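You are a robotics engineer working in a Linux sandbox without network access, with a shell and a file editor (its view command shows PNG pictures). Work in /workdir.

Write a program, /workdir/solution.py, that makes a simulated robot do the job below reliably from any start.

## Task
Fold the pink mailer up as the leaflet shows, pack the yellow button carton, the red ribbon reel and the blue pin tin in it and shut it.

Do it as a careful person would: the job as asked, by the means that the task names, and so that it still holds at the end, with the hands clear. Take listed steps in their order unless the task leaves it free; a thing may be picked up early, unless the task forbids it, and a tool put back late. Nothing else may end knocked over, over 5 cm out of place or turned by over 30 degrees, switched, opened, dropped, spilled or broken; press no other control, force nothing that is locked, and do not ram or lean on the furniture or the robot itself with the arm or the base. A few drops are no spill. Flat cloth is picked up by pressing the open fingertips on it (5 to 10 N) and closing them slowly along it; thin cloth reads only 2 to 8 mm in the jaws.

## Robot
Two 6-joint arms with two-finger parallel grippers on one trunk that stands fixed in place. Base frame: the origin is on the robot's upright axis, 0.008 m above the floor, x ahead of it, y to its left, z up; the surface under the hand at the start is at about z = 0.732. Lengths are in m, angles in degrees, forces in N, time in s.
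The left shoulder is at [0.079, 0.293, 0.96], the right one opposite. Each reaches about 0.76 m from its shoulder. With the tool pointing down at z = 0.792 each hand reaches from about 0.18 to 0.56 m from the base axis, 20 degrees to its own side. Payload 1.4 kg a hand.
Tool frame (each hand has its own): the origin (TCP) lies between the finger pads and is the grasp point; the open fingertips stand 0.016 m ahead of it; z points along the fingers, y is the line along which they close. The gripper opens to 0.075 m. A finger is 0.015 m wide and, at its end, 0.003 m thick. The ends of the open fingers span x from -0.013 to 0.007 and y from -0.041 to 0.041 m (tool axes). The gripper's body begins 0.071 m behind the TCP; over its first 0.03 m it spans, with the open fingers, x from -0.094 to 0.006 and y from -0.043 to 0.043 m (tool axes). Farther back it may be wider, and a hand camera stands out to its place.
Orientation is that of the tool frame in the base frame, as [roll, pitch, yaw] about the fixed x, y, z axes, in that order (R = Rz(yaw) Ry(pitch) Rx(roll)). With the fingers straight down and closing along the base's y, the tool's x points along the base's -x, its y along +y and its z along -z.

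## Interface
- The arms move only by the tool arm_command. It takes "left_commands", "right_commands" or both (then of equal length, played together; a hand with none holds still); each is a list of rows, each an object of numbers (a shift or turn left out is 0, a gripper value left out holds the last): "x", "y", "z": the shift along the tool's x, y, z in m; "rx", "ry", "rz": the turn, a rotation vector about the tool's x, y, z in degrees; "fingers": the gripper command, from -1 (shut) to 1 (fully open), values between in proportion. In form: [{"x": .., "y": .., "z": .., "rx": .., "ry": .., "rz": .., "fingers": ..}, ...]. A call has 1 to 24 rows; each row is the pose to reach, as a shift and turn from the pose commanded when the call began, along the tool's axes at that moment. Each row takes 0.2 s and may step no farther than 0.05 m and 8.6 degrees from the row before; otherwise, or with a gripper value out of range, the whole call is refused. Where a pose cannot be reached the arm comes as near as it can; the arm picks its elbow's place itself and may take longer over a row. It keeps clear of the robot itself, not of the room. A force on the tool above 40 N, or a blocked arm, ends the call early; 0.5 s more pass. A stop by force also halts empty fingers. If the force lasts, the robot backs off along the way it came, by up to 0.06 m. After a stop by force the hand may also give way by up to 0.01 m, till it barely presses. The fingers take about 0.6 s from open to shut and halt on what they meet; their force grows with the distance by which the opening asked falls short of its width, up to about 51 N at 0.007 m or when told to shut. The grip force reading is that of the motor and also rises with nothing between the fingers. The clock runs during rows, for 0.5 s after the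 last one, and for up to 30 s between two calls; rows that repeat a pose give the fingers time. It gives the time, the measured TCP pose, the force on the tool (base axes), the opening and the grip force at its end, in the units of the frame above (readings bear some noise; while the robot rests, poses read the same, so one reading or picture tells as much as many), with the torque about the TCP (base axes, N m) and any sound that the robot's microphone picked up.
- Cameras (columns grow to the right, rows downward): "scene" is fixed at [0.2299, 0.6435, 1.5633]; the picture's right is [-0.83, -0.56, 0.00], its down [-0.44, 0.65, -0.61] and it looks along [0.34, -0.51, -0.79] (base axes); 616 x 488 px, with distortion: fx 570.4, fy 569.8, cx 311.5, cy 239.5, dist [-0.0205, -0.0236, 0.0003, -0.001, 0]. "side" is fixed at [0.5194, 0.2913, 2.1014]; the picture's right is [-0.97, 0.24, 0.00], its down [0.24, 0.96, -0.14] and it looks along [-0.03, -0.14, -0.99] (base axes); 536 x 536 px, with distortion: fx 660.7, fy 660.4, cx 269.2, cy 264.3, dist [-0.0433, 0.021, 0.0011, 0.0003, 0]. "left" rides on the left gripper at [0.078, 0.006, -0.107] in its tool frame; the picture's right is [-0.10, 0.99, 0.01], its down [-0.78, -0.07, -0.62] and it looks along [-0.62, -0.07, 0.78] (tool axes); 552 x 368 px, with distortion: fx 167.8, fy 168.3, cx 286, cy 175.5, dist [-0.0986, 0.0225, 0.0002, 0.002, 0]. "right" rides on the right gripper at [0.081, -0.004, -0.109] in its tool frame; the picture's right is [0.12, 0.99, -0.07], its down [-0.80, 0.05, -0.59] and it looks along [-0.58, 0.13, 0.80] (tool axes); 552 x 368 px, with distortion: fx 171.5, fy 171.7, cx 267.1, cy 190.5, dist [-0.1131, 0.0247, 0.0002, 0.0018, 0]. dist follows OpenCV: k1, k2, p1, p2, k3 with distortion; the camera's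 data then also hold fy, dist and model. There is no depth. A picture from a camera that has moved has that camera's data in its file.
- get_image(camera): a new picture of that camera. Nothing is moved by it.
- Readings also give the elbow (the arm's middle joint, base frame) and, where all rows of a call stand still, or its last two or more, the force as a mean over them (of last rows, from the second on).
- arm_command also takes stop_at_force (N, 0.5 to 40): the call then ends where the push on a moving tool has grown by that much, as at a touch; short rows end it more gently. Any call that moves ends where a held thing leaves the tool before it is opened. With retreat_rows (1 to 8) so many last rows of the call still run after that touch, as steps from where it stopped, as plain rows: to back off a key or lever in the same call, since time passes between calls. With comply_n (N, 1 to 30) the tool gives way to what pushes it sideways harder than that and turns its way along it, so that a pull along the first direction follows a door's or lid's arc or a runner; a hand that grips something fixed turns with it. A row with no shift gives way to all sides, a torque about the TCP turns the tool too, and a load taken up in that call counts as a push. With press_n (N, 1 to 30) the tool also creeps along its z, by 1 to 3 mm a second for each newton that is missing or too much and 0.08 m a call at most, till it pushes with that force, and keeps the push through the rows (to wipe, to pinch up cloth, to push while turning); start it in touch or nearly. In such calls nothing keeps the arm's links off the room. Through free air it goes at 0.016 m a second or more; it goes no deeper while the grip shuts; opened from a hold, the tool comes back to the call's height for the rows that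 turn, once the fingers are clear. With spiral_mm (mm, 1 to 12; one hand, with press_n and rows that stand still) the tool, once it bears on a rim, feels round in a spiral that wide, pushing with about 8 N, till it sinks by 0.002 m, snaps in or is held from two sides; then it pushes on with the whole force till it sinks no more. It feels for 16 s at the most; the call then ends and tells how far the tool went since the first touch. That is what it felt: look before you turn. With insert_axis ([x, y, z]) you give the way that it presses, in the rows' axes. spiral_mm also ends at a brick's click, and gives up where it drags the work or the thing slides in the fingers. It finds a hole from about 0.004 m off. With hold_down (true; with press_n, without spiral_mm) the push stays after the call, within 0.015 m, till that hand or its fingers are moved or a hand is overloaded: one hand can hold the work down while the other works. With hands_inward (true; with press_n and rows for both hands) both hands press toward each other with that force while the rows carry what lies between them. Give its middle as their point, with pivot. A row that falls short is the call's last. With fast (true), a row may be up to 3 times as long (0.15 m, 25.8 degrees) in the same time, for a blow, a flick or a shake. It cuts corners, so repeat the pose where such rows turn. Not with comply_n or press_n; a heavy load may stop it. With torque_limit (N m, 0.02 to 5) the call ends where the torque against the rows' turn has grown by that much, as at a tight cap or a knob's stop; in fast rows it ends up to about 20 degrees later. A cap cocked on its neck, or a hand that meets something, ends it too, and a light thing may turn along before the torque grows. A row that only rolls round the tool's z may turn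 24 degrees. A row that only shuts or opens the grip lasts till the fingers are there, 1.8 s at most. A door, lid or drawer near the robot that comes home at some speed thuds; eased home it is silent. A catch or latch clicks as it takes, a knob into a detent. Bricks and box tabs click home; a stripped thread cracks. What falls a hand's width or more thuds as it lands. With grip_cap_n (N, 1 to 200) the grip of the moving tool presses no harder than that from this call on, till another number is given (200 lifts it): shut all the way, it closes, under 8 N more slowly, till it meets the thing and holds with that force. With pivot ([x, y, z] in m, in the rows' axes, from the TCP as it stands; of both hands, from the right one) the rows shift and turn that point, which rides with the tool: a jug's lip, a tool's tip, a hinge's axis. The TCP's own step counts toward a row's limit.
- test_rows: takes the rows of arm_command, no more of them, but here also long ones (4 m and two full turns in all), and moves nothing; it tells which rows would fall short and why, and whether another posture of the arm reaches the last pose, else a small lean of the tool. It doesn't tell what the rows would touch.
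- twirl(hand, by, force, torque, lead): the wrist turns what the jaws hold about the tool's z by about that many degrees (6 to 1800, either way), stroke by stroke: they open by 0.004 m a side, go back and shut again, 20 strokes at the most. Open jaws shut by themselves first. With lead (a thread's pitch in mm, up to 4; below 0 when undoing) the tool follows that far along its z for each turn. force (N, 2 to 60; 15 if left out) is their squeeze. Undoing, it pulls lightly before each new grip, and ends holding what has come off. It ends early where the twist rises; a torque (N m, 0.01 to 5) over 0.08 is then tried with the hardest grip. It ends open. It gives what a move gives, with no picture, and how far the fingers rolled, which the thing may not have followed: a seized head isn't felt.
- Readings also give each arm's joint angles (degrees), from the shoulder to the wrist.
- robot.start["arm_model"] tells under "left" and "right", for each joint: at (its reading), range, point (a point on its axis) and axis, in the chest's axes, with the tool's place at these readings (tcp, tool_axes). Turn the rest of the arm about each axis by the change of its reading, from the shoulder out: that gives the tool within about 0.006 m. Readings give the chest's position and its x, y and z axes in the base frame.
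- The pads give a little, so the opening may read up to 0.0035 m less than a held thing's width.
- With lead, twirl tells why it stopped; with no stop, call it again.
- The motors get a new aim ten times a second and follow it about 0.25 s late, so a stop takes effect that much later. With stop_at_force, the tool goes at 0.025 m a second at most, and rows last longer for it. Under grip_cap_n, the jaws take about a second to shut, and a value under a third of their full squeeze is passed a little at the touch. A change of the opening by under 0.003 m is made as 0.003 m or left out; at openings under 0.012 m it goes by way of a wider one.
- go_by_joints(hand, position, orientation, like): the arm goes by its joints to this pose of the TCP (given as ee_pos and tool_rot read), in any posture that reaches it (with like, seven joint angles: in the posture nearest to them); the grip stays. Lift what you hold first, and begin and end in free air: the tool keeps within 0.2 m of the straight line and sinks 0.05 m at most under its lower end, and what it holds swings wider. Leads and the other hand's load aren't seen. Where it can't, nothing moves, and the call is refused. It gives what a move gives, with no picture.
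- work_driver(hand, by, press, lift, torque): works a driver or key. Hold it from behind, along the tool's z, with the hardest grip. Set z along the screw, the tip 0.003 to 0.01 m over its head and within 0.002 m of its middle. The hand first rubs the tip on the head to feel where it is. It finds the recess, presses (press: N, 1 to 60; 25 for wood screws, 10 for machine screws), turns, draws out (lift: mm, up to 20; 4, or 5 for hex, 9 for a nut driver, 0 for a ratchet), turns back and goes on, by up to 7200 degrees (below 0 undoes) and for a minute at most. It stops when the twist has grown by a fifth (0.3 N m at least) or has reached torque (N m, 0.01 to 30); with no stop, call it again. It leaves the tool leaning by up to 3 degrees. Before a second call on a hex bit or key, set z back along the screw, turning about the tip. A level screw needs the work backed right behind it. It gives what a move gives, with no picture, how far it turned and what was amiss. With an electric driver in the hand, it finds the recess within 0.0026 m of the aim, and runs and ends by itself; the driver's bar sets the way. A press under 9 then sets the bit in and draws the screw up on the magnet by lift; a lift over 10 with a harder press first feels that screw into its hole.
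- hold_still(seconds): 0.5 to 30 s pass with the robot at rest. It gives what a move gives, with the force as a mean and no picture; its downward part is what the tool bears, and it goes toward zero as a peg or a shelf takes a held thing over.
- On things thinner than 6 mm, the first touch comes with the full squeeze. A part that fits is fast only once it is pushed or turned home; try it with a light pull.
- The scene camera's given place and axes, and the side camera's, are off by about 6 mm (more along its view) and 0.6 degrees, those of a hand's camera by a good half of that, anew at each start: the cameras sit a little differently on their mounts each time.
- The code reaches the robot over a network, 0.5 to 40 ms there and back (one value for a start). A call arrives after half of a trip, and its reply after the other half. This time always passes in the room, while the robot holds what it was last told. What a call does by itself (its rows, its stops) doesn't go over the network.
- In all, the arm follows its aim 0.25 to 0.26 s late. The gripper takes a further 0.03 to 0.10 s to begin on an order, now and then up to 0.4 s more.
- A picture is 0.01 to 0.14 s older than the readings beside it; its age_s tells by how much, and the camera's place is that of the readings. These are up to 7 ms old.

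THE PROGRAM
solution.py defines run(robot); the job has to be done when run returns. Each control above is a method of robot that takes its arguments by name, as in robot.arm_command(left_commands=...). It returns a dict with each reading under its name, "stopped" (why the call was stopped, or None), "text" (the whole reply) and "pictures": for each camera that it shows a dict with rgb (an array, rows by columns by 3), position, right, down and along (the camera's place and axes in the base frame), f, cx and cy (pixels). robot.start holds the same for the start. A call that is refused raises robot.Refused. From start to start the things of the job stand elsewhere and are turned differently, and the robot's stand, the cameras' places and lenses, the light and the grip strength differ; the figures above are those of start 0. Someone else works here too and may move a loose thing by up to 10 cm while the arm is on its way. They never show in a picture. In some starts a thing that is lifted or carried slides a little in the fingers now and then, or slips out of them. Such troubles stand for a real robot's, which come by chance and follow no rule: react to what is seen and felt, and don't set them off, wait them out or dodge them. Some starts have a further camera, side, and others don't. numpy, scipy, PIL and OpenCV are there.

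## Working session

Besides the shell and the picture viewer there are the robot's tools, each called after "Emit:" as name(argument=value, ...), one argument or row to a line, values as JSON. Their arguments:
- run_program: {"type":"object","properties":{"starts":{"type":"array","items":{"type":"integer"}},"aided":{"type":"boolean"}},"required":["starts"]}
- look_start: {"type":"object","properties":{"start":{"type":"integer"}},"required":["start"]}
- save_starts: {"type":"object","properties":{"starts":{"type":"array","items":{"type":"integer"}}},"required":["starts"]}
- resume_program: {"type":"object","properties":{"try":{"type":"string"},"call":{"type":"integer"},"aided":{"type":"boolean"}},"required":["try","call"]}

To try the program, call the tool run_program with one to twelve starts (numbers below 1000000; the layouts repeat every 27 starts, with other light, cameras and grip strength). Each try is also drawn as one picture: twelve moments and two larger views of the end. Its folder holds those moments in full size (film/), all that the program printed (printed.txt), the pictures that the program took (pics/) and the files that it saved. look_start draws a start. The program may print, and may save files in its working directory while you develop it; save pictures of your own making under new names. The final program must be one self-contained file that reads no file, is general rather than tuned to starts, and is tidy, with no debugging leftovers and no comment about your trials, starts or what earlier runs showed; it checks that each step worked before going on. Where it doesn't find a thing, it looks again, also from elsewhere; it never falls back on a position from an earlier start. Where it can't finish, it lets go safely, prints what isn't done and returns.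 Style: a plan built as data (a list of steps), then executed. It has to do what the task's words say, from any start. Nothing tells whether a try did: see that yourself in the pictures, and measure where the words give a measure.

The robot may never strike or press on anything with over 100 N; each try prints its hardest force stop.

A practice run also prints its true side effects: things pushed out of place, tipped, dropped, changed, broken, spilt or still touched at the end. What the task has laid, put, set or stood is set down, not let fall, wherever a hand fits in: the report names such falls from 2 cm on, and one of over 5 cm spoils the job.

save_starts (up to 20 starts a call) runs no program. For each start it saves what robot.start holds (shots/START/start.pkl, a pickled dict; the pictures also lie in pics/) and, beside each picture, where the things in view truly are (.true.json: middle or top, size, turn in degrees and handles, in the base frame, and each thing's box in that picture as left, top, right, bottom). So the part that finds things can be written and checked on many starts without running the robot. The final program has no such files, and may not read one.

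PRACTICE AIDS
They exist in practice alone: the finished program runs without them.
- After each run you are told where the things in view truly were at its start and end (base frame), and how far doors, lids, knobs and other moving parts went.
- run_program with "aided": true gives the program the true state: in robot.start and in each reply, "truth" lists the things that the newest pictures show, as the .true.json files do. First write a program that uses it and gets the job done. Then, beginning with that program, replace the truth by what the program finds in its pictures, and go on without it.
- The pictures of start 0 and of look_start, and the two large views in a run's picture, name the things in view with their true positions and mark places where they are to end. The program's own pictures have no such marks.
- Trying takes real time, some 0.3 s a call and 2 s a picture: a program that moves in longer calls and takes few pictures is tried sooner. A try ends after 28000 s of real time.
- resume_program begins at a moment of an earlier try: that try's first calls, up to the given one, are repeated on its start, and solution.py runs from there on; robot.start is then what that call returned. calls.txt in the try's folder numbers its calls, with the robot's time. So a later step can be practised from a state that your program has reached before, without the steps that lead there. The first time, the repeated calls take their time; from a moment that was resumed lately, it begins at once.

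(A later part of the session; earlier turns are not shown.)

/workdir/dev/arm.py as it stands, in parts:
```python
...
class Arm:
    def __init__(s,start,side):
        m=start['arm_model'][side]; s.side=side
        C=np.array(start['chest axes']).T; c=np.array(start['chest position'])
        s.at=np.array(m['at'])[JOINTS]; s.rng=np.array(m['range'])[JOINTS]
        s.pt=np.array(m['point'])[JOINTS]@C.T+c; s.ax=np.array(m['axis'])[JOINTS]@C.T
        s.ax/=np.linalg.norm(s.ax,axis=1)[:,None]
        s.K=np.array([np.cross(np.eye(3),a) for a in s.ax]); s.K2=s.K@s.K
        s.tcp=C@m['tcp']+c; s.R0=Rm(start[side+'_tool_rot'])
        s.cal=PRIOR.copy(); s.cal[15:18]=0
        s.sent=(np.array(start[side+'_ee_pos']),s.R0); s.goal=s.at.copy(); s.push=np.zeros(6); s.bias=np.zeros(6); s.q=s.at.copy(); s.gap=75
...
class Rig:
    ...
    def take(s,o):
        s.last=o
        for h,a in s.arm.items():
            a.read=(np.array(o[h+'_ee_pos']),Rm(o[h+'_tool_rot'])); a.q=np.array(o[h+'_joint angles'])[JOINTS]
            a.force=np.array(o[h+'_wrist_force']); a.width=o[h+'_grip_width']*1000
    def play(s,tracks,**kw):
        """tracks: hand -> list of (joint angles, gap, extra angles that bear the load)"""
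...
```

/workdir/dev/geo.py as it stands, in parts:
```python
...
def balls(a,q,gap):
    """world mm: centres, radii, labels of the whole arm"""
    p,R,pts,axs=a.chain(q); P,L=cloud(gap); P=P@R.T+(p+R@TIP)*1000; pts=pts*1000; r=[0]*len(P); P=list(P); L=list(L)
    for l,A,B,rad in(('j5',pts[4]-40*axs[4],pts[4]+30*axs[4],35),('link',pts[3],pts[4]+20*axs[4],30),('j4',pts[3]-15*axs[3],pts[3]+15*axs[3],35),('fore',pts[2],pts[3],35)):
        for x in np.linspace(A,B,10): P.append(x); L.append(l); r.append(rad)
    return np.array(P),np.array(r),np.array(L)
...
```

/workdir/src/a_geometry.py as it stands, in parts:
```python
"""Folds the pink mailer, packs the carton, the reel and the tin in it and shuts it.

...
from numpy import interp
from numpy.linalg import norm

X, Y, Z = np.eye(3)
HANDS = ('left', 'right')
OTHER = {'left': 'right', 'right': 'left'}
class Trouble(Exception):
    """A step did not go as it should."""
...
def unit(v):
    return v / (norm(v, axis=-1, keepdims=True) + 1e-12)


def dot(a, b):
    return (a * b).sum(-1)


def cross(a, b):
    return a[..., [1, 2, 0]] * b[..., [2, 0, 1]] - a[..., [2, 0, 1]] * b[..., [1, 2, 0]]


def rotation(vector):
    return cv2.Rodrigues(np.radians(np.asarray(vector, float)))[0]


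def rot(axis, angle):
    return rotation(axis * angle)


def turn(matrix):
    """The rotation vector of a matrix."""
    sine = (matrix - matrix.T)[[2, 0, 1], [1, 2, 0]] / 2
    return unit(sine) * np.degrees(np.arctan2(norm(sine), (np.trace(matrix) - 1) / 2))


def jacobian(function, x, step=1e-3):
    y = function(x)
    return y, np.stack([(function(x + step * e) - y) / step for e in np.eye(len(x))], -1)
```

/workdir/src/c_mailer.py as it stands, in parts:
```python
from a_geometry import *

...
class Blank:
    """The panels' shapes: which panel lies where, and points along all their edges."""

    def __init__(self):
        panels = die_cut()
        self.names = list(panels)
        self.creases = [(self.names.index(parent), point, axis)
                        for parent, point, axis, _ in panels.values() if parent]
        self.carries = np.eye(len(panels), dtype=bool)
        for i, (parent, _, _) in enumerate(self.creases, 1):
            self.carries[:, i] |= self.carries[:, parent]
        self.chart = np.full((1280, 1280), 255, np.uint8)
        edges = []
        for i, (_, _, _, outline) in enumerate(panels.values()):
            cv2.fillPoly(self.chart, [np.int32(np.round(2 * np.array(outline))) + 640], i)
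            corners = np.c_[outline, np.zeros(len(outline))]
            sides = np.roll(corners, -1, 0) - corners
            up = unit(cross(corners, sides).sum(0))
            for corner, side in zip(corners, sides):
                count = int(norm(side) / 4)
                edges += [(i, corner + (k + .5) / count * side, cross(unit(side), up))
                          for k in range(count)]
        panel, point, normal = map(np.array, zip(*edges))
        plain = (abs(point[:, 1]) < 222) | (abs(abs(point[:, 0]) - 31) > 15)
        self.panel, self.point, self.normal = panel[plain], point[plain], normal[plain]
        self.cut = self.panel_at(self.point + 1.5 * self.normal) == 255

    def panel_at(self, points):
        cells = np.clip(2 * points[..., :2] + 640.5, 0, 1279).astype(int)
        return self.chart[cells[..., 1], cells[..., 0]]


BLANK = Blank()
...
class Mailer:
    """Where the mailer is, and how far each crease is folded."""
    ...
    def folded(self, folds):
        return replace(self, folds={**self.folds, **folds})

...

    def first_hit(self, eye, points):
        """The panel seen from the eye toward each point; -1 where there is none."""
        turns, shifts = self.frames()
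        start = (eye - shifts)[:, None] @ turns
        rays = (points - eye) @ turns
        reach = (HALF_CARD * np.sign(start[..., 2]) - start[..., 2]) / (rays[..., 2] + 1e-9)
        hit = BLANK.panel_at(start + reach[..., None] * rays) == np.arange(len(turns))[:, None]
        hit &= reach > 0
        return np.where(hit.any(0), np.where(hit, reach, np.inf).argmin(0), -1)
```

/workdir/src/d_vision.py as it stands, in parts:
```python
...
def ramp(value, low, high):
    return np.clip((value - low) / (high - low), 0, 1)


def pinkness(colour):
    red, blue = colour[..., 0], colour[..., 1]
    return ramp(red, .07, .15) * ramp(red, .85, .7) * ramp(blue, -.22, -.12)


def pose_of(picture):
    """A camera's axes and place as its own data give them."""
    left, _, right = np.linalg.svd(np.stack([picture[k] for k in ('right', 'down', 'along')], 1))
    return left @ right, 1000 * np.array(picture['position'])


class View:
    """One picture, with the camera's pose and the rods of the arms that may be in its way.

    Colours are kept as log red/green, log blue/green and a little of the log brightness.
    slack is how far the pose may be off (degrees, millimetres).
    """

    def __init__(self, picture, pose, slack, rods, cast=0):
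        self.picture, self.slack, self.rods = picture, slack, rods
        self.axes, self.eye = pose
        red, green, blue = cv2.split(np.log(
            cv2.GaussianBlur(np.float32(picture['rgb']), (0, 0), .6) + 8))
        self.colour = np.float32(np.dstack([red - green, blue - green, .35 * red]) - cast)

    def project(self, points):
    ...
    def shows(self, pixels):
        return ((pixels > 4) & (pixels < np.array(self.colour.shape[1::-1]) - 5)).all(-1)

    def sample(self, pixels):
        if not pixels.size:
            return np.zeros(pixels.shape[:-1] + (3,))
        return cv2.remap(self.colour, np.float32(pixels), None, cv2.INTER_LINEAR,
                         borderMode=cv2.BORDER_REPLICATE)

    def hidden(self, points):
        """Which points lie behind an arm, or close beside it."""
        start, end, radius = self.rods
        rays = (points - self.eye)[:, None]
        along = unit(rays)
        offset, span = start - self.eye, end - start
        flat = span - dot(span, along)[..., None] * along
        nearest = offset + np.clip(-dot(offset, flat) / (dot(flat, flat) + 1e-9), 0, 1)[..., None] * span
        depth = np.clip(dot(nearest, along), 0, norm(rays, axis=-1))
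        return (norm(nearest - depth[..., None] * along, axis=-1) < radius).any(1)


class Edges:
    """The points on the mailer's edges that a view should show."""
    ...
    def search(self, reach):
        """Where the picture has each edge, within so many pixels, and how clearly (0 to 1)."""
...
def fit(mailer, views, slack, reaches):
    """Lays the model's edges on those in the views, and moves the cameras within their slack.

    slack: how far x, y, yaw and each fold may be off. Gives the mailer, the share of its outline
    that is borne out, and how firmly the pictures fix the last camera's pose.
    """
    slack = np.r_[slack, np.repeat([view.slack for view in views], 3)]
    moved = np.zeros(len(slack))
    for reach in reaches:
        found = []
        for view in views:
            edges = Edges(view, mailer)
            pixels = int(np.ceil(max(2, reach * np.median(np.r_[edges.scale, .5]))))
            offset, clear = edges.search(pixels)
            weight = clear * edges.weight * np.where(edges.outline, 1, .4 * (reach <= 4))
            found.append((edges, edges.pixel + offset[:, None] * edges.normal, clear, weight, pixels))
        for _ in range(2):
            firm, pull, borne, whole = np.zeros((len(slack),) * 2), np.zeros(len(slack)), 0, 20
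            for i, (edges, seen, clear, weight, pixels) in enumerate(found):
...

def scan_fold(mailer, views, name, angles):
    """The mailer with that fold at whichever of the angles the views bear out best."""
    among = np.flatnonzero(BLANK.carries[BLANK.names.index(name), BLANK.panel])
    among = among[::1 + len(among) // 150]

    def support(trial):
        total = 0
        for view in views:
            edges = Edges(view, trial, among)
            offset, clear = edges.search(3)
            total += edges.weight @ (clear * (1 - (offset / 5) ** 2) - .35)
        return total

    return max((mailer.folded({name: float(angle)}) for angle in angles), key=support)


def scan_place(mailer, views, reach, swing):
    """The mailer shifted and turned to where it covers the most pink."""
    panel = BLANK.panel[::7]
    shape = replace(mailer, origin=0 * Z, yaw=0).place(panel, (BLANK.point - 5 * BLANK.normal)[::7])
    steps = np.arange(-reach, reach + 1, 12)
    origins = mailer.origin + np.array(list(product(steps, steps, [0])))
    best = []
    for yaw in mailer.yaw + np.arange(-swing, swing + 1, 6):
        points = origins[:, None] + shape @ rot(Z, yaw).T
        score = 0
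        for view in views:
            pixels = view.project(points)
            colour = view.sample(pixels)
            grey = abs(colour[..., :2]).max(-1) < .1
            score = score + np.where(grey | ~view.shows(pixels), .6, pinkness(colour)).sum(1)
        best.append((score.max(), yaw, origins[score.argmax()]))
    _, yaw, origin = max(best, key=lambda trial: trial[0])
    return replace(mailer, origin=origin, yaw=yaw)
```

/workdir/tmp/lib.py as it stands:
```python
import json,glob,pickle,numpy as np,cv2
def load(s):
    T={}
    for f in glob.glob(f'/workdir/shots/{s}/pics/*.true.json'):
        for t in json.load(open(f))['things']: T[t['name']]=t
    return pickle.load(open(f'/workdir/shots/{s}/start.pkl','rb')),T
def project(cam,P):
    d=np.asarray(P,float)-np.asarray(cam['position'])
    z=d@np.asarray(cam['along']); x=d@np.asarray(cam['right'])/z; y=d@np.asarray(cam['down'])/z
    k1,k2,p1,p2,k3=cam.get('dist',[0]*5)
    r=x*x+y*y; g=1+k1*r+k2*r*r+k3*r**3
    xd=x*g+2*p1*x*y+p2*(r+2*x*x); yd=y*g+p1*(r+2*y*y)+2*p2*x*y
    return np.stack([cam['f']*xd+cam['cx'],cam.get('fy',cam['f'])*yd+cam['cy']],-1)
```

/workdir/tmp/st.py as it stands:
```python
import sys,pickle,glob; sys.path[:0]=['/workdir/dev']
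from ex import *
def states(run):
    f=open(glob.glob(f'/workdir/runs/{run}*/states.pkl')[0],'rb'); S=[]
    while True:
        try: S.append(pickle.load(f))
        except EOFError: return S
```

View /workdir/tmp/a.png

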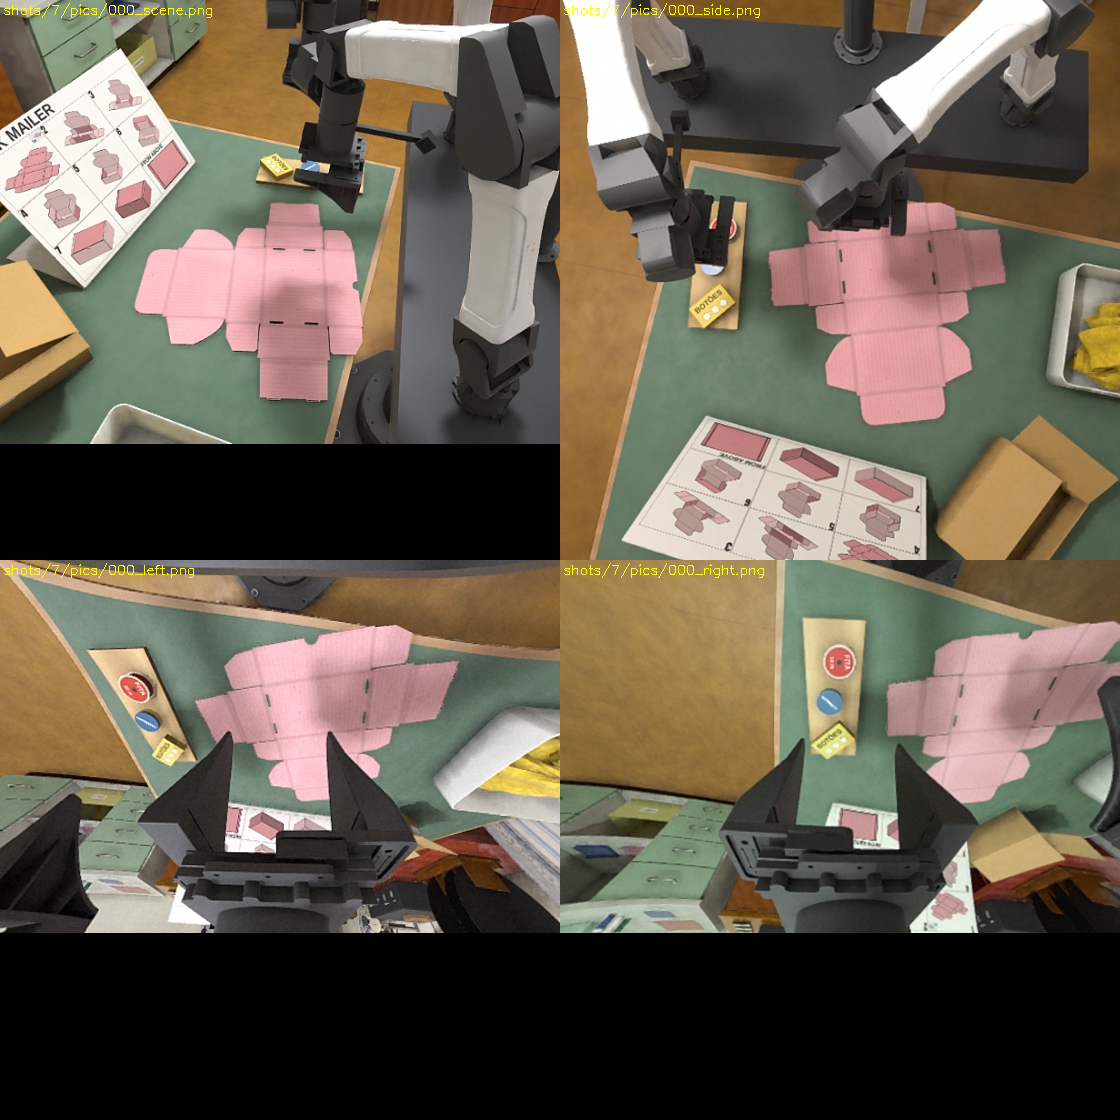

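```bash
cd /workdir && cat > src/b_arm.py <<'E'
from a_geometry import *


# ---------------------------------------------------------------- one arm

JOINTS = [0, 1, 3, 4, 5, 6]                            # the readings of the six joints that move
TIP = 16                                               # from the TCP to the fingertips
STIFFNESS = np.radians([80, 80, 80, 10, 10, 10])       # N m for each degree that a joint lags
FRICTION = np.array([.48, .48, .5, 1.05, 1.05, .78])   # lag of a joint that bears nothing
BINDING = np.array([0, .135, .13, .22, .1, 0])         # more lag, for each N m that it bears
DROOP = np.array([0, .033, .027, .06, .2, 0])          # sag, for each N m that it bears
MASSES = np.array([1.3, .9, .46, .36, .6])
MIDDLE = np.array([380, 100, 820])

# How an arm differs from its readings: name -> (the likeliest values, their spread).
ERRORS = {
    'zeros': ([0] * 6, [1, 1, 1, 3, 3, 3]),
    'play': ([-.2, -.06, -.05, -.08, -.16, -.05], [.05] * 6),
    'shift': ([0] * 3, [20] * 3),
    'tilt': ([0, -.7, 0], [.5, .5, 1.5]),
    'links': ([0] * 7, [6, 2, 2, 2, 2, 2, 2]),
    'warp': ([0] * 9, [.01] * 9),
    'camera turn': ([0] * 3, [.4] * 3),
    'camera shift': ([0] * 3, [3, 3, 4])}


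def tool_pose(reply, side):
    roll, pitch, yaw = reply[f'{side}_tool_rot']
    return 1000 * np.array(reply[f'{side}_ee_pos']), rot(Z, yaw) @ rot(Y, pitch) @ rot(X, roll)


class Arm:
    """Where the fingertips and the hand's camera are for given joint angles, and the reverse."""

    def __init__(self, start, side):
        model = {key: np.array(value) for key, value in start['arm_model'][side].items()}
        chest, centre = np.array(start['chest axes']), np.array(start['chest position'])
        self.home, self.limits = model['at'][JOINTS], model['range'][JOINTS].T
        self.pivots = 1000 * (model['point'][JOINTS] @ chest + centre)
        self.spindles = unit(model['axis'][JOINTS] @ chest)
        self.skews = cross(np.eye(3), self.spindles[:, None])
        place, self.home_axes = tool_pose(start, side)
        self.home_tip = 1000 * (model['tcp'] @ chest + centre) + TIP * self.home_axes[:, 2]
        axes, eye = pose_of(start['pictures'][side])
        self.mount = self.home_axes.T @ axes, (eye - place) @ self.home_axes - TIP * Z
        self.errors = {name: np.array(likely, float) for name, (likely, _) in ERRORS.items()}

    def chain(self, angles):
        """Fingertips, tool axes, and the joints' pivots and spindles, as the robot reckons them."""
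        swing = np.radians(angles - self.home)[:, None, None]
        turns = np.eye(3) + np.sin(swing) * self.skews + (1 - np.cos(swing)) * self.skews @ self.skews
        axes, shift, pivots, spindles = np.eye(3), 0, np.empty((6, 3)), np.empty((6, 3))
        for i in range(6):
            pivots[i], spindles[i] = axes @ self.pivots[i] + shift, axes @ self.spindles[i]
            axes = axes @ turns[i]
            shift = pivots[i] - axes @ self.pivots[i]
        return axes @ self.home_tip + shift, axes @ self.home_axes, pivots, spindles

    def true(self, angles):
        """The same, with the fingertips and the tool axes where they truly are."""
        errors = self.errors
        tip, axes, pivots, spindles = self.chain(angles + errors['zeros'])
        links = np.vstack([unit(np.diff(pivots, axis=0)), spindles[[1, 4]]])
        tip, tilt = tip - MIDDLE, rotation(errors['tilt'])
        tip = tip + errors['links'] @ links + tip @ errors['warp'].reshape(3, 3)
        return tilt @ tip + MIDDLE + errors['shift'], tilt @ axes, pivots + errors['shift'], spindles

    def camera(self, angles):
        tip, axes, _, _ = self.true(angles)
        return (axes @ rotation(self.errors['camera turn']) @ self.mount[0],
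                tip + axes @ (self.mount[1] + self.errors['camera shift']))

    def calibrate(self, sights):
        """Fits the errors to sights of (readings, way of running, camera axes and place, weights)."""
        likely, spread = (np.concatenate(part) for part in zip(*ERRORS.values()))
        ends = np.cumsum([len(values) for values in self.errors.values()])

        def misses(x):
            self.errors = dict(zip(ERRORS, np.split(likely + spread * x, ends)))
            result = [x]
            for readings, running, axes, eye, weights in sights:
                own_axes, own_eye = self.camera(readings + self.errors['play'] * running)
                result.append(weights @ np.r_[turn(own_axes @ axes.T), own_eye - eye])
            return np.concatenate(result)

        x = (np.concatenate(list(self.errors.values())) - likely) / spread
        trust = 1
        for _ in range(3):
            miss, slope = jacobian(misses, x)
            x = x - np.linalg.solve(slope.T * trust @ slope, slope.T * trust @ miss)
            left = (misses(x)[len(x):].reshape(-1, 6) ** 2).mean(1)
            trust = np.r_[np.ones(len(x)), np.repeat(1 / (1 + left / 6), 6)]
        return np.sqrt(np.median(left))

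    def solve(self, tip, axes, angles):
        """Joint angles for a pose, and the miss. At a joint's limit the hand's lean gives way."""
        low, high = self.limits + [[6], [-6]]
        angles = np.clip(angles, low, high)
        for _ in range(50):
            own_tip, own_axes, pivots, spindles = self.true(angles)
            miss = np.r_[tip - own_tip, 20 * np.radians(turn(axes @ own_axes.T))]
            slope = np.hstack([cross(spindles, own_tip - pivots), 20 * spindles])
            for _ in range(3):
                damping = (1 + .1 * miss @ miss) * np.eye(6)
                step = np.degrees(np.linalg.solve(slope @ slope.T + damping, slope @ miss))
                stuck = (angles <= low) & (step < 0) | (angles >= high) & (step > 0)
                if not stuck.any():
                    break
                slope[stuck] = 0
            angles = np.clip(angles + step * 25 / max(abs(step).max(), 25), low, high)
            if abs(step).max() < .05:
                break
        return angles, norm(miss)

    def lead(self, angles, running):
        """How far the joints must be sent past their aim to make up for friction and weight."""
        _, axes, pivots, spindles = self.chain(angles)
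        centres = np.vstack([(pivots[1:5] + pivots[2:]) / 2, pivots[5] + 40 * axes[:, 2]])
        levers = dot(cross(Z, centres - pivots[:, None]), spindles[:, None])
        borne = np.triu(levers, -1) @ MASSES * 9.81e-3
        return running * (FRICTION + BINDING * abs(borne) - self.errors['play']) - DROOP * borne

    def rods(self, angles, gap):
        """The arm's shape, a rod to a row: start, end, radius. The first two are the camera."""
        tip, axes, pivots, spindles = self.true(angles)
        hand = [((0, 0, -138), (85, 0, -138), 6), ((88, 0, -135), (88, 0, -133), 22),
                ((-44, 0, -117), (-44, 0, -200), 31)]
        hand += [((x, -28, -104), (x, 28, -104), 20) for x in (-12, -44, -76)]
        hand += [((0, sign * (gap / 2 + 2), -3), (x, sign * (gap / 2 + y), -87), 3)
                 for sign in (-1, 1) for x, y in ((3, 3), (0, 15), (-20, 12), (-40, 9), (-60, 6))]
        wrist, elbow = pivots[4], pivots[2]
        arm = [(wrist - 40 * spindles[4], wrist + 30 * spindles[4], 35),
               (pivots[3], wrist + 20 * spindles[4], 33), (elbow, pivots[3], 35), (pivots[1], elbow, 48)]
        return np.array([(*tip + axes @ a, *tip + axes @ b, radius) for a, b, radius in hand]
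                        + [(*a, *b, radius) for a, b, radius in arm])


def clearance(rods, balls):
    """The least distance between rods and balls (rows of centre and radius)."""
    offsets, span = balls[:, None, :3] - rods[:, :3], rods[:, 3:6] - rods[:, :3]
    offsets -= np.clip(dot(offsets, span) / dot(span, span), 0, 1)[..., None] * span
    return (norm(offsets, axis=-1) - rods[:, 6] - balls[:, 3:]).min()
E
python3 - <<'E'
import re
s=open('/workdir/src/d_vision.py').read()
i=s.index('def pose_of'); j=s.index('class View')
p=s[i:j]; s=s[:i]+s[j:]
s=s.replace("start, end, radius = self.rods\n","start, end, radius = self.rods[:, :3], self.rods[:, 3:6], self.rods[:, 6] + 6\n")
open('/workdir/src/d_vision.py','w').write(s)
open('/workdir/src/a_geometry.py','a').write('\n\n'+p.rstrip()+'\n')
s=open('/workdir/src/c_mailer.py').read().replace('from a_geometry import *','from b_arm import *'); open('/workdir/src/c_mailer.py','w').write(s)
import sys; sys.path[:0]=['/workdir/tmp']
from lib import load
st,T=load(7); print(T['pink mailer inside'],T['yellow button carton'],T['pink mailer'],T['pink mailer front wall']); print(st['arm_model']['left'].keys(), st['arm_model']['left']['range'])
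import numpy as np
for s in range(27):
    st,T=load(s); c=T['yellow button carton']; p=np.array(c.get('centre',c.get('top')))*1000-[60,-300,0]
    print(s,round(np.hypot(*p[:2])),round((c['yaw']-np.degrees(np.arctan2(p[1],p[0]))+90)%180-90),end=' | ')
E
grep -h -o "STOPPED.*\|EXTRA.*" runs/*/log.txt | sed 's/[0-9.]\+/N/g' | cut -c1-260 | sort | uniq -c | sort -rn | head -20
```

```text
{'name': 'pink mailer inside', 'top': [0.352, 0.095, 0.742], 'size': [0.142, 0.091], 'yaw': -79.0} {'name': 'yellow button carton', 'centre': [0.457, -0.227, 0.757], 'size': [0.075, 0.047, 0.016], 'yaw': 136.0, 'tilt': 0, 'foot_top_z': [0.749, 0.765], 'box': [150, 171, 184, 204]} {'name': 'pink mailer', 'centre': [0.348, 0.094, 0.741], 'size': [0.186, 0.118, 0.003], 'yaw': -79.0, 'tilt': 0, 'foot_top_z': [0.739, 0.742], 'box': [257, 106, 368, 177]} {'name': 'pink mailer front wall', 'centre': [0.259, 0.077, 0.741], 'moves': 'turns', 'axis': [-0.2, 0.98, 0.0], 'pivot': [0.29, 0.083, 0.741], 'now': 0.0, 'shut_open': [90.0, 0.0], 'box': [248, 64, 371, 125]}
dict_keys(['at', 'range', 'point', 'axis', 'slides', 'tcp', 'tool_axes']) [[-148.0, 173.0], [-88.0, 118.0], [0.0, 0.0], [2.0, 175.0], [-88.0, 88.0], [2.0, 178.0], [-118.0, 118.0]]
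0 493 22 | 1 380 -35 | 2 559 -67 | 3 383 -76 | 4 471 62 | 5 276 90 | 6 649 64 | 7 404 -54 | 8 481 26 | 9 392 -49 | 10 494 -76 | 11 443 -12 | 12 484 26 | 13 488 -88 | 14 475 32 | 15 503 -88 | 16 471 -85 | 17 352 71 | 18 520 42 | 19 600 -9 | 20 386 -89 | 21 513 1 | 22 437 10 | 23 578 45 | 24 378 -31 | 25 586 -62 | 26 377 -31 |      43 STOPPED stopped in row N (left hand): the force on the tool passed its limit at N N (the readings are from after the stop); the commanded pose is now the measured one
     42 EXTRA {'stopped in row N (left hand)': 'the force on the tool passed its limit at N N (the readings are from after the stop); the commanded pose is now the measured one'}
     13 EXTRA {'left hand out of reach, approached as far as the arm can': "row N (row N: the arm would meet the robot's body; short by N m and N degrees)"}
     10 EXTRA {'left hand out of reach, approached as far as the arm can': 'row N (row N: the arm would meet the other arm; short by N m and N degrees)'}
      3 EXTRA {'the left forearm leant on something, up to N N': ''}
      3 EXTRA {'stopped in row N (right hand)': 'the held thing left the tool; the commanded pose is now the measured one'}
      3 EXTRA {'stopped in row N (left hand)': 'the held thing left the tool; the commanded pose is now the measured one'}
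      3 EXTRA {'left hand out of reach, approached as far as the arm can': "row N (row N: the arm would meet the robot's body; short by N m and N degrees)", 'the left forearm leant on something, up to N N': ''}
      3 EXTRA {'heard': 'click, click'}
      2 STOPPED stopped in row N (left hand): the held thing left the tool; the commanded pose is now the measured one
      2 STOPPED stopped in row N (left hand): the force on the tool passed its limit at N N (the readings are from after the stop) (hand on the other arm); the commanded pose is now the measured one
      1 STOPPED stopped in row N (right hand): the held thing left the tool; the commanded pose is now the measured one
      1 STOPPED stopped in row N (right hand): the arm was blocked; the commanded pose is now the measured one
      1 STOPPED stopped in row N (left hand): the arm was blocked; the commanded pose is now the measured one
      1 STOPPED stopped in row N (left hand): the arm was blocked (forearm on something outside); the commanded pose is now the measured one
      1 EXTRA {'the left forearm leant on something, up to N N': '', 'stopped in row N (left hand)': 'the force on the tool passed its limit at N N (the readings are from after the stop) (hand on the other arm); the commanded pose is now the measured one'}
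      1 EXTRA {'stopped in row N (right hand)': 'the arm was blocked; the commanded pose is now the measured one'}
      1 EXTRA {'stopped in row N (left hand)': 'the force on the tool passed its limit at N N (the readings are from after the stop) (hand on the other arm); the commanded pose is now the measured one'}
      1 EXTRA {'left hand out of reach, approached as far as the arm can': 'row N (row N: the arm would meet the other arm; short by N m and N degrees)', 'stopped in row N (left hand)': 'the force on the tool passed its limit at N N (the readings are from after the st
      1 EXTRA {'heard': 'thud, thud'}
```

```bash
cd /workdir && ls runs/088_start7 runs/088_start7/pics | head -30; tail -3 runs/088_start7/calls.txt; df -h . | tail -1; python3 - <<'E'
import sys; sys.path[:0]=['/workdir/tmp','/workdir/src']
from lib import load
from a_geometry import *
st,T=load(7)
def ray(c,px):
    A,e=pose_of(c); return e,unit(A@[(px[0]-c['cx'])/c['f'],(px[1]-c['cy'])/c['f'],1])
c=st['pictures']['side']; k=c['rgb'].shape[1]/560
for px in((528,181),(140,155)):
    e,d=ray(c,np.array(px)*k); print([(e+d*(z-e[2])/d[2]).round() for z in(860,893)])
print(st['arm_model']['left']['point'])
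E
python3 - <<'E'
import sys; sys.path[:0]=['/workdir/tmp','/workdir/dev']
from st import *
S=states('088'); print([k for k in S[-3]['last']])
E
```

```text
runs/088_start7:
calls.txt
film
film.png
log.txt
pics
printed.txt
s001_in_scene.png
s002_in_left.png
solution.py
states.pkl

runs/088_start7/pics:
462_scene.json
462_scene.png
463_side.json
463_side.png
464_left.json
464_left.png
465_right.json
465_right.png
483_scene.json
483_scene.png
484_side.json
484_side.png
485_left.json
485_left.png
486_right.json
486_right.png
505_scene.json
464 582.1 s get_image
465 582.1 s get_image
466 582.1 s get_image
/dev/vda        252G  2.8G   79G   4% /
[array([178., 425., 860.]), array([192., 410., 893.])]
[array([ 194., -251.,  860.]), array([ 207., -240.,  893.])]
[[0.06, 0.3, -0.0409], [0.0739, 0.2857, 0.0], [0.0739, 0.2857, 0.0], [0.1361, 0.2218, 0.2485], [0.3117, 0.0414, 0.2329], [0.34, 0.0124, 0.1595], [0.3133, 0.0408, 0.1236]]
['stopped', 'text', 'clock', 'left_ee_pos', 'left_tool_rot', 'left_wrist_force', 'left_torque', 'left_grip_width', 'left_gripper_force', 'left_joint angles', 'left_elbow', 'right_ee_pos', 'right_tool_rot', 'right_wrist_force', 'right_torque', 'right_grip_width', 'right_gripper_force', 'right_joint angles', 'right_elbow', "right joints allow a turn about the tool's z of", 'chest position', 'chest axes', 'truth', 'pictures']
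```

```bash
cd /workdir && cat > src/e_hand.py <<'E'
from d_vision import *


# ---------------------------------------------------------------- moving a hand

ROW_TIME = .2
ROW_KEYS = ('x', 'y', 'z', 'rx', 'ry', 'rz', 'fingers')
TRUNK = np.array([(x, y, 878, 16) for x in (130, 180) for y in range(-400, 401, 25)])


def leaning(yaw, pitch, lean):
    """Tool axes. At yaw 0 the jaws close along v and the camera is toward the robot; at yaw -90
    it is outward. Pitch tips the wrist toward the robot, lean tips it outward."""
    return rot(Y, -pitch) @ rot(X, -lean) @ rot(Z, yaw) @ np.diag([-1, 1, -1])


@dataclass(eq=False)
class Way:
    """A pose of the fingertips, their gap, and the force (N) and torque (N m) to exert there."""
    place: tuple
    axes: np.ndarray
    gap: float = 0
    force: tuple = (0, 0, 0)
    torque: tuple = (0, 0, 0)

    def but(self, shift=0, **changes):
        return replace(self, place=np.add(self.place, shift), **changes)

    def back(self, distance):
        """Drawn back along the fingers, exerting nothing."""
        return Way(self.place - distance * self.axes[:, 2], self.axes, self.gap)


def one_finger(place, axes, gap, toward, force=0 * Z, torque=0 * Z):
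    """The pose with one fingertip at the place and the other on the given side of it."""
    half = np.sign(axes[:, 1] @ toward) * axes[:, 1] * gap / 2
    return Way(place + half, axes, gap, force, cross(force, half) / 1000 + torque)


PARK = Way((0, 190, 130), leaning(0, 20, 20))


class Hand(Arm):
    """Drives a soft arm: the joints are sent past their aim by as much as they will lag."""

    def __init__(self, job, side):
        super().__init__(job.robot.start, side)
        self.job, self.side, self.sign = job, side, 1 if side == 'left' else -1
        self.mirror = np.diag([1, self.sign, 1])
        self.sent, self.in_step = tool_pose(job.robot.start, side), True
        self.goal, self.readings, self.gap, self.width = self.home, self.home, 75, 75
        self.running, self.load, self.bias = np.zeros((3, 6))
        self.holding = None

    @property
    def other(self):
        return self.job.hands[OTHER[self.side]]

    @property
    def angles(self):
        return self.readings + self.errors['play'] * self.running

    @property
    def frame(self):
        return rot(Z, self.job.frame.yaw) @ self.mirror

    def in_room(self, way):
        return self.job.frame.origin + self.frame @ way.place, self.frame @ way.axes @ self.mirror

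    def from_room(self, tip, axes, gap=0):
        return Way((tip - self.job.frame.origin) @ self.frame, self.frame.T @ axes @ self.mirror, gap)

    def here(self):
        return self.from_room(*self.true(self.goal)[:2], self.gap)

    def posture(self, way):
        """The joint angles that come nearest to a pose, and by how much they miss it."""
        tip, axes = self.in_room(way)
        starts = (np.r_[self.home[:5], roll] for roll in (0, -90, 90))
        return min((self.solve(tip, axes, start) for start in starts), key=lambda found: found[1])

    def rows(self, track):
        """The command for a track of (joint angles, gap, further angles that bear the load)."""
        start, start_axes = self.sent
        rows = []
        for (goal, self.gap, self.load), (coming, _, _) in zip(track, track[1:] + track[-1:]):
            self.running, self.goal = np.clip(self.running + (goal - self.goal) / .15, -1, 1), goal
            haste = (coming - goal) * (0, 0, 0, .8, .6, .6)
            aim = goal + self.load + self.lead(goal, self.running) + haste
            tip, axes, _, _ = self.chain(np.clip(aim, *self.limits + [[.5], [-.5]]))
            self.sent = tip - TIP * axes[:, 2], axes
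            row = np.r_[(self.sent[0] - start) @ start_axes / 1000, turn(start_axes.T @ axes),
                        np.clip(self.gap / 37.5 - 1, -1, 1)]
            rows.append(dict(zip(ROW_KEYS, row.tolist())))
        return rows

    def reach(self, tip, axes, angles):
        angles, miss = self.solve(tip, axes, angles)
        if miss > 10:
            raise Trouble(f'the {self.side} hand cannot reach that far')
        return angles

    def track(self, ways, speed=50, spin=35, keep=False):
        """Straight lines through the poses. keep: the bias that was learnt goes on."""
        self.bias = self.bias * keep
        (tip, axes, _, _), angles, gap, load = self.true(self.goal), self.goal, self.gap, self.load
        track = []
        for way in ways:
            end, end_axes = self.in_room(way)
            swing = turn(end_axes @ axes.T)
            time = max(norm(end - tip) / speed, norm(swing) / spin, abs(way.gap - gap) / 100)
            shares = np.linspace(0, 1, int(time / ROW_TIME) + 2)[1:]
            path = [angles := self.reach(tip + s * (end - tip), rotation(s * swing) @ axes, angles)
                    for s in shares]
            _, _, pivots, spindles = self.true(angles)
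            moments = cross(end - pivots, self.frame @ way.force) / 1000 + self.sign * self.frame @ way.torque
            end_load = dot(moments, spindles) / STIFFNESS + self.bias
            track += [(step, gap + s * (way.gap - gap), load + s * (end_load - load))
                      for step, s in zip(path, shares)]
            tip, axes, gap, load = end, end_axes, way.gap, end_load
        return track

    def go(self, *ways, grip=None, **how):
        self.job.play({self: self.track(ways, **how)}, grip)

    def swing(self, way):
        """Through free air to a pose, curving round the mailer, the other arm and the trunk."""
        (tip, axes), start = self.in_room(way), self.true(self.goal)[0]
        change = self.reach(tip, axes, self.posture(way)[0]) - self.goal
        rods = self.other.rods(self.other.angles, self.other.width)
        balls = np.vstack([TRUNK, self.job.mailer.balls()] + [
            np.c_[rods[:, :3] * s + rods[:, 3:6] * (1 - s), rods[:, 6]] for s in np.linspace(0, 1, 6)])

        def path(bulge, shares):
            for s in shares:
                angles = self.goal + s * change
                place = start + s * (tip - start) + np.sin(np.pi * s) * self.frame @ bulge
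                yield self.solve(place, self.true(angles)[1], angles)[0]

        def risk(bulge):
            return norm(bulge) + sum(max(0, 25 - clearance(self.rods(angles, way.gap), balls)) ** 2
                                     for angles in path(bulge, np.arange(.1, 1, .115)))

        bulge = 0 * Z if risk(0 * Z) < 50 else min(product((0, -50), (0, 60), (0, 60)), key=risk)
        count = max(*abs(change) / (6, 6, 6, 7, 7, 9), norm(tip - start) / 35) + norm(bulge) / 25 + 3
        shares = (1 - np.cos(np.linspace(0, np.pi, int(count))[1:])) / 2
        self.bias = 0 * self.bias
        self.job.play({self: [(angles, self.gap + s * (way.gap - self.gap), (1 - s) * self.load)
                              for angles, s in zip(path(bulge, shares), shares)]})

    def creep(self, way):
        """Comes to a pose with every joint running one way, and takes out the lag on the way."""
        end = self.reach(*self.in_room(way), self.goal)
        change, run_up = end - self.goal, np.array([.4, .4, .4, .8, .8, .8])
        far = end - np.sign(change) * np.maximum(abs(change), 2.5 * run_up)
        near = end - np.sign(change) * np.maximum(.35 * abs(change), run_up)
        path = np.r_[np.linspace(self.goal, far, 3)[1:], np.linspace(far, near, 6)[1:]]
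        self.job.play({self: [(angles, way.gap, 0 * end) for angles in path]})
        self.bias = np.clip(self.goal - self.angles, -2 * run_up, 2 * run_up)
        self.job.play({self: [(near + s * (end - near), way.gap, s * self.bias) for s in (.25, .5, .75, 1)]})

    def follow(self, ways, limit=12, within=5, grip=None):
        """Goes from pose to pose against a load, leaning in by as much as the fingertips lag."""
        for way in ways:
            for _ in range(4):
                self.go(way, speed=60, keep=True, grip=grip)
                lag, (tip, _, pivots, spindles) = self.goal - self.angles, self.true(self.angles)
                give = np.hstack([cross(spindles, tip - pivots), 50 * spindles]) / 1000 / STIFFNESS[:, None]
                if norm(np.linalg.lstsq(give, self.load + lag, rcond=.02)[0][:3]) > limit:
                    raise Trouble(f'the {self.side} hand is caught on something')
                self.bias = self.bias + .6 * lag
                if norm(self.true(self.goal)[0] - tip) < within:
                    break
                self.running = np.clip(self.running + lag / .3, -1, 1)

    def press(self, way, force):
        self.go(way, *(way.but(force=-share * force * Z) for share in (.3, .65, 1)))
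        self.running = 0 * self.running
        self.job.play({self: [(self.goal, self.gap, self.load)]})

    def park(self):
        self.swing(PARK)
        if not self.in_step:
            self.job.take(self.job.robot.go_by_joints(
                hand=self.side, position=(self.sent[0] / 1000).tolist(),
                orientation=Rotation.from_matrix(self.sent[1]).as_euler('xyz', degrees=True).tolist()))
            self.in_step = True

    def let_go(self):
        """Stops pushing, opens the jaws if they hold something, backs off and parks."""
        here = self.here()
        free = here.but(gap=min(self.width + 30, 75) if self.width > self.gap + 1 else self.gap)
        self.holding = None
        self.go(here, here, free, free.back(95), speed=100)
        self.park()
E
python3 - <<'E'
s=open('/workdir/src/a_geometry.py').read().replace("from numpy.linalg import norm\n","from numpy.linalg import norm\nfrom scipy.spatial.transform import Rotation\n"); open('/workdir/src/a_geometry.py','w').write(s)
s=open('/workdir/src/c_mailer.py').read()
s=s.replace("""        self.cut = self.panel_at(self.point + 1.5 * self.normal) == 255
""","""        self.cut = self.panel_at(self.point + 1.5 * self.normal) == 255
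        grid = np.array(list(product(range(-110, 290, 20), range(-210, 220, 20), [0.])))
        self.inside = grid[self.panel_at(grid) < 255]
""").replace("and points along all their edges.","points along their edges and inside them.")
s=s.replace("""    def first_hit(self""","""    def balls(self):
        points = np.vstack([BLANK.inside, (BLANK.point - 2 * BLANK.normal)[BLANK.cut][::3]])
        panels = np.r_[BLANK.panel_at(BLANK.inside), BLANK.panel[BLANK.cut][::3]]
        return np.c_[self.place(panels, points), np.full(len(points), 2)]

    def first_hit(self""")
open('/workdir/src/c_mailer.py','w').write(s)
s=open('/workdir/src/d_vision.py').read()
s=s.replace("self.picture, self.slack, self.rods = picture, slack, rods","self.picture, self.pose, self.slack, self.rods = picture, pose, slack, rods")
s=s.replace("""    moved = np.zeros(len(slack))
""","""    moved = np.zeros(len(slack))
    for view in views:
        view.axes, view.eye = view.pose
""")
open('/workdir/src/d_vision.py','w').write(s)
E
python3 --version
```

```text
Python 3.13.15
```

```bash
cd /workdir && python3 - <<'E'
s=open('/workdir/src/d_vision.py').read()
i=s.index('def scan_fold'); j=s.index('def scan_place')
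s=s[:i]+'''def scan_folds(mailer, views, angles):
    """The mailer with the named folds at whichever of their angles the views bear out best."""
    among = np.flatnonzero(BLANK.carries[[BLANK.names.index(name) for name in angles]].any(0)[BLANK.panel])
    among = among[::1 + len(among) // 150]

    def support(trial):
        total = 0
        for view in views:
            edges = Edges(view, trial, among)
            offset, clear = edges.search(3)
            total += (edges.weight * np.where(edges.outline, 1, .5)) @ (clear * (1 - (offset / 5) ** 2) - .35)
        return total

    return max((mailer.folded(dict(zip(angles, trial))) for trial in product(*angles.values())), key=support)


'''+s[j:]
open('/workdir/src/d_vision.py','w').write(s)
E
cat > tmp/vt2.py <<'E'
from vt import *
import vt
R=lambda d,n:np.column_stack(rods(d['arms'],n))-[0,0,0,0,0,0,6]
D=pickle.load(open('/workdir/tmp/folded.pkl','rb'))
s,out=pickle.load(open('/workdir/runs/005_start7/out.pkl','rb')); T={t['name']:t for t in s['truth']}['pink mailer']; m0=Mailer(np.array(T['centre'])*1000,T['yaw']+90)
NO=np.array([[0,0,0,1,1,1,0.]]); fixed={}
for n,c in out[1]['fixed'].items():
    v=View(c,pose_of(c),(1,10),NO); fit(m0,[v],np.zeros(19),(25,15,8,4,2,2)); fixed[n]=(v.axes,v.eye)
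for d in D:
    true=Mailer(d['c'],d['yaw']).folded(d['ang']); t=time.time()
    V=[View(d['pics'][n][0],fixed.get(n,d['pics'][n][1:]),(.02,.3) if n in fixed else (.4,1.2),R(d,n)) for n in ('scene','left','right')]
    bad=[]
    for k,r in [('front',range(0,121,4)),('back',range(0,111,2)),('lid',range(-30,95,3)),('tuck',range(0,131,5))]+[(f'{h} {n}',range(0,131,6)) for h in HANDS for n in('front ear','back ear','wing')]:
        a=scan_folds(true,V,{k:r}).folds[k]
        if abs(a-true.folds[k])>6: bad.append(f'{k} {true.folds[k]:.0f}>{a}')
    print(d['tag'],[round(true.folds[k]) for k in('front','back','left outer','right outer')],bad,'%.1f'%(time.time()-t))
E
cd tmp && python3 vt2.py
```

```text
067@140 [86, 143, 0, 0] ['front 86>80', 'back 143>94', 'left front ear -14>18', 'left back ear -9>0', 'left wing -0>12', 'right front ear -14>114', 'right back ear -10>96'] 0.9
067@148 [69, 161, 0, 0] ['front 69>60', 'back 161>110', 'left front ear -14>6', 'left back ear -73>0', 'right front ear -14>36', 'right back ear -74>24'] 0.9
067@154 [69, 95, 0, 0] ['left front ear -14>0', 'left back ear -73>0', 'right front ear -14>36', 'right back ear -38>42'] 0.9
067@172 [69, 102, 0, 0] ['front 69>92', 'back 102>110', 'lid 0>63', 'left front ear -14>6', 'left back ear -50>24', 'right front ear -14>54', 'right back ear -38>48'] 1.0
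067@176 [69, 102, 0, 0] ['front 69>84', 'back 102>96', 'lid 0>-12', 'tuck -0>115', 'left front ear -14>24', 'left back ear -38>0', 'right front ear -14>0', 'right back ear -38>60', 'right wing -0>42'] 1.0
067@192 [75, 95, 0, 0] ['front 75>64', 'tuck -0>115', 'left front ear 153>36', 'left back ear -38>0', 'left wing 11>30', 'right front ear -14>36', 'right back ear -38>60'] 1.0
067@196 [75, 95, 0, 0] ['tuck -0>115', 'left front ear 88>126', 'left back ear -38>6', 'left wing 11>24', 'right front ear -14>36', 'right back ear -38>42'] 1.0
067@220 [75, 128, 0, 0] ['back 128>106', 'tuck -0>20', 'left front ear 88>60', 'left back ear -38>24', 'right front ear -14>0', 'right wing 24>36'] 1.0
067@224 [75, 128, 0, 0] ['back 128>94', 'lid 1>-30', 'tuck -0>15', 'left front ear 88>54', 'left back ear -38>24', 'left wing 11>30', 'right front ear -14>0', 'right wing 24>0'] 0.9
067@240 [72, 81, 0, 0] ['left front ear 88>54', 'left back ear -38>42', 'right front ear -14>0', 'right wing 23>42'] 1.0
067@243 [72, 81, 0, 0] ['left front ear 88>60', 'left back ear -38>0', 'right front ear -14>12'] 1.0
069@136 [42, 83, 0, 0] ['left back ear -19>0', 'right front ear 0>12', 'right back ear -5>42'] 0.9
069@157 [42, 83, 0, 0] ['left back ear 15>114', 'right back ear -5>60'] 1.0
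069@175 [34, 83, 0, 0] ['front 34>28', 'lid 1>-6', 'tuck 0>110'] 1.0
069@202 [34, 79, 0, 0] ['tuck 0>20', 'left back ear 13>30', 'left wing -1>30', 'right wing -1>12'] 1.0
069@219 [34, 83, 0, 0] ['left back ear 13>48', 'left wing -1>30'] 1.0
070@148 [82, 81, 0, 0] ['right back ear -5>60'] 0.9
070@172 [82, 72, 0, 0] [] 0.9
070@198 [76, 72, 0, 0] [] 0.9
070@228 [76, 74, 0, 0] ['back 74>68', 'lid 2>-6', 'tuck 0>30', 'left front ear 89>54', 'left wing -0>12'] 0.9
070@252 [75, 69, 0, 0] ['left front ear 89>54'] 0.9
071@278 [90, 82, 0, 0] ['left front ear 89>96'] 0.9
071@309 [90, 83, 50, 1] ['left front ear 89>24', 'left back ear 86>114'] 0.9
079@278 [90, 82, 0, 0] [] 0.9
079@325 [90, 84, 90, 1] ['lid 0>9', 'tuck -1>95', 'left front ear 90>78', 'left back ear 90>78', 'left wing -0>12', 'right back ear 84>54', 'right wing -0>12'] 0.9
080@278 [90, 82, 0, 0] [] 0.9
080@324 [90, 87, 90, 1] ['tuck -1>25', 'left front ear 90>78', 'left back ear 90>78', 'right front ear 88>0', 'right back ear 84>48'] 0.9
080@394 [90, 88, 90, 90] ['tuck -1>20', 'left front ear 90>78', 'left wing -0>30', 'right front ear 90>102', 'right back ear 90>102'] 0.9
081@429 [89, 89, 90, 90] ['left front ear 90>114', 'right front ear 90>120', 'right back ear 90>102'] 0.9
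081@454 [89, 88, 90, 90] ['front 89>108', 'left back ear 90>48', 'right back ear 90>102'] 0.9
081@498 [90, 89, 90, 90] ['front 90>104', 'tuck 38>45', 'left back ear 90>78', 'right front ear 90>120', 'right back ear 90>48', 'right wing 68>78'] 1.0
082@430 [90, 89, 90, 90] ['left front ear 90>108', 'right front ear 90>126', 'right back ear 90>120'] 0.9
082@462 [90, 89, 90, 90] ['front 90>104', 'left front ear 90>6', 'left back ear 90>36', 'right back ear 90>120'] 1.0
082@505 [90, 89, 90, 90] ['front 90>104', 'left back ear 90>78', 'right front ear 90>6', 'right wing 88>96'] 1.0
082@512 [90, 89, 90, 90] ['left front ear 90>78', 'left back ear 90>78', 'right front ear 90>102', 'right back ear 90>126'] 1.0
084@437 [90, 89, 90, 90] ['front 90>104', 'left front ear 90>6', 'right back ear 90>114'] 0.9
084@478 [90, 89, 90, 90] ['front 90>104', 'tuck -1>15', 'left front ear 90>78', 'left back ear 90>78', 'left wing 90>108', 'right front ear 90>6', 'right back ear 90>48', 'right wing 87>102'] 0.9
084@505 [90, 89, 90, 90] ['back 89>98', 'lid -15>0', 'tuck 59>30', 'left front ear 90>78', 'left back ear 90>78', 'left wing 90>24', 'right front ear 90>126', 'right back ear 90>102', 'right wing 87>48'] 1.0
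084@512 [90, 89, 90, 90] ['left front ear 90>78', 'left back ear 90>126', 'right back ear 90>126'] 1.0
086@541 [90, 91, 90, 90] ['left front ear 90>78', 'left back ear 90>78', 'left wing 90>96', 'right front ear 90>102', 'right back ear 90>102', 'right wing 87>96'] 1.0
088@541 [90, 91, 90, 90] ['left front ear 90>78', 'left back ear 90>78', 'left wing 90>96', 'right front ear 90>102', 'right back ear 90>102', 'right wing 87>102'] 1.0
```

```bash
cd /workdir && python3 - <<'E'
s=open('/workdir/src/d_vision.py').read()
i=s.index('def scan_folds'); j=s.index('def scan_place')
s=s[:i]+'''def scan_folds(mailer, views, angles):
    """The mailer with the named folds at whichever of their angles the views bear out best."""
    trials = [mailer.folded(dict(zip(angles, trial))) for trial in product(*angles.values())]
    moving = BLANK.carries[[BLANK.names.index(name) for name in angles]].any(0)[BLANK.panel]
    swept = np.vstack([trial.place(BLANK.panel[moving][::4], BLANK.point[moving][::4]) for trial in trials])
    return trials[np.argmax(sum(support(view, trials, swept) for view in views))]


def support(view, trials, swept):
    """How well each trial's pink area and inner edges agree with the view, around some points."""
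    rays = swept - view.eye
    ahead = unit(rays.mean(0))
    plane = np.linalg.svd(ahead[None])[2][1:]
    flat = rays @ plane.T / np.maximum(rays @ ahead, 30)[:, None]
    cell = max(1.2 / view.picture['f'], np.sqrt(np.ptp(flat, axis=0).prod() / 5000))
    grid = np.stack(np.meshgrid(*(np.arange(c.min(), c.max() + 3 * cell, cell) - cell for c in flat.T)), -1)
    points = (view.eye + norm(rays.mean(0)) * (ahead + grid @ plane)).reshape(-1, 3)
    pixels = view.project(points).reshape(grid.shape)
    colour, plain = view.sample(pixels), view.shows(pixels) & ~view.hidden(points).reshape(grid.shape[:2])
    pink, square = pinkness(colour), np.ones((3, 3))
    step = norm(cv2.morphologyEx(colour, cv2.MORPH_GRADIENT, square), axis=-1)
    area = plain * (2 * pink - 1)
    edge = plain * cv2.erode(pink, square) * EDGE * (ramp(step, E0, E1) - E2)
    scores = []
    for trial in trials:
        panels = np.float32(trial.first_hit(view.eye, points)).reshape(pink.shape)
        border = cv2.morphologyEx(panels, cv2.MORPH_GRADIENT, square) > 0
        scores.append(area[panels >= 0].sum() + edge[border].sum())
    return np.array(scores)


EDGE, E0, E1, E2 = 1, .03, .1, .4


'''+s[j:]
open('/workdir/src/d_vision.py','w').write(s)
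E
cd tmp && sed -i 's/^for d in D:/for d in D[16:]:/; s/a=scan_folds/if "ear" in k and true.folds[k.split()[0]+" outer"]>40: continue\n        a=scan_folds/' vt2.py && python3 vt2.py
```

```text
070@148 [82, 81, 0, 0] ['right back ear -5>48'] 1.7
070@172 [82, 72, 0, 0] ['right back ear -5>54'] 1.8
070@198 [76, 72, 0, 0] ['right back ear -5>54'] 1.7
070@228 [76, 74, 0, 0] ['back 74>68', 'lid 2>-6', 'left front ear 89>54'] 1.8
070@252 [75, 69, 0, 0] ['left back ear 86>60'] 1.8
071@278 [90, 82, 0, 0] ['left front ear 89>0', 'left back ear 86>96'] 1.9
071@309 [90, 83, 50, 1] [] 1.8
079@278 [90, 82, 0, 0] ['left front ear 89>6', 'left back ear 86>96'] 1.8
079@325 [90, 84, 90, 1] ['tuck -1>15', 'left wing -0>12', 'right back ear 84>54', 'right wing -0>12'] 1.8
080@278 [90, 82, 0, 0] ['tuck -1>5', 'left front ear 89>0'] 2.0
080@324 [90, 87, 90, 1] ['front 90>100', 'right back ear 84>90'] 2.0
080@394 [90, 88, 90, 90] ['front 90>104', 'tuck -1>5', 'left wing -0>6', 'right wing 1>120'] 1.8
081@429 [89, 89, 90, 90] [] 1.7
081@454 [89, 88, 90, 90] ['front 89>104', 'right wing 68>48'] 1.7
081@498 [90, 89, 90, 90] ['front 90>100'] 1.7
082@430 [90, 89, 90, 90] [] 1.6
082@462 [90, 89, 90, 90] ['front 90>100'] 1.7
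082@505 [90, 89, 90, 90] ['front 90>100', 'right wing 88>96'] 1.7
082@512 [90, 89, 90, 90] ['right wing 88>96'] 1.7
084@437 [90, 89, 90, 90] ['front 90>104'] 1.7
084@478 [90, 89, 90, 90] ['front 90>100', 'tuck -1>15', 'left wing 90>48', 'right wing 87>102'] 1.7
084@505 [90, 89, 90, 90] ['back 89>98', 'lid -15>0', 'tuck 59>125', 'right wing 87>60'] 1.6
084@512 [90, 89, 90, 90] ['right wing 87>48'] 1.4
086@541 [90, 91, 90, 90] ['left wing 90>96'] 1.4
088@541 [90, 91, 90, 90] [] 1.6
```

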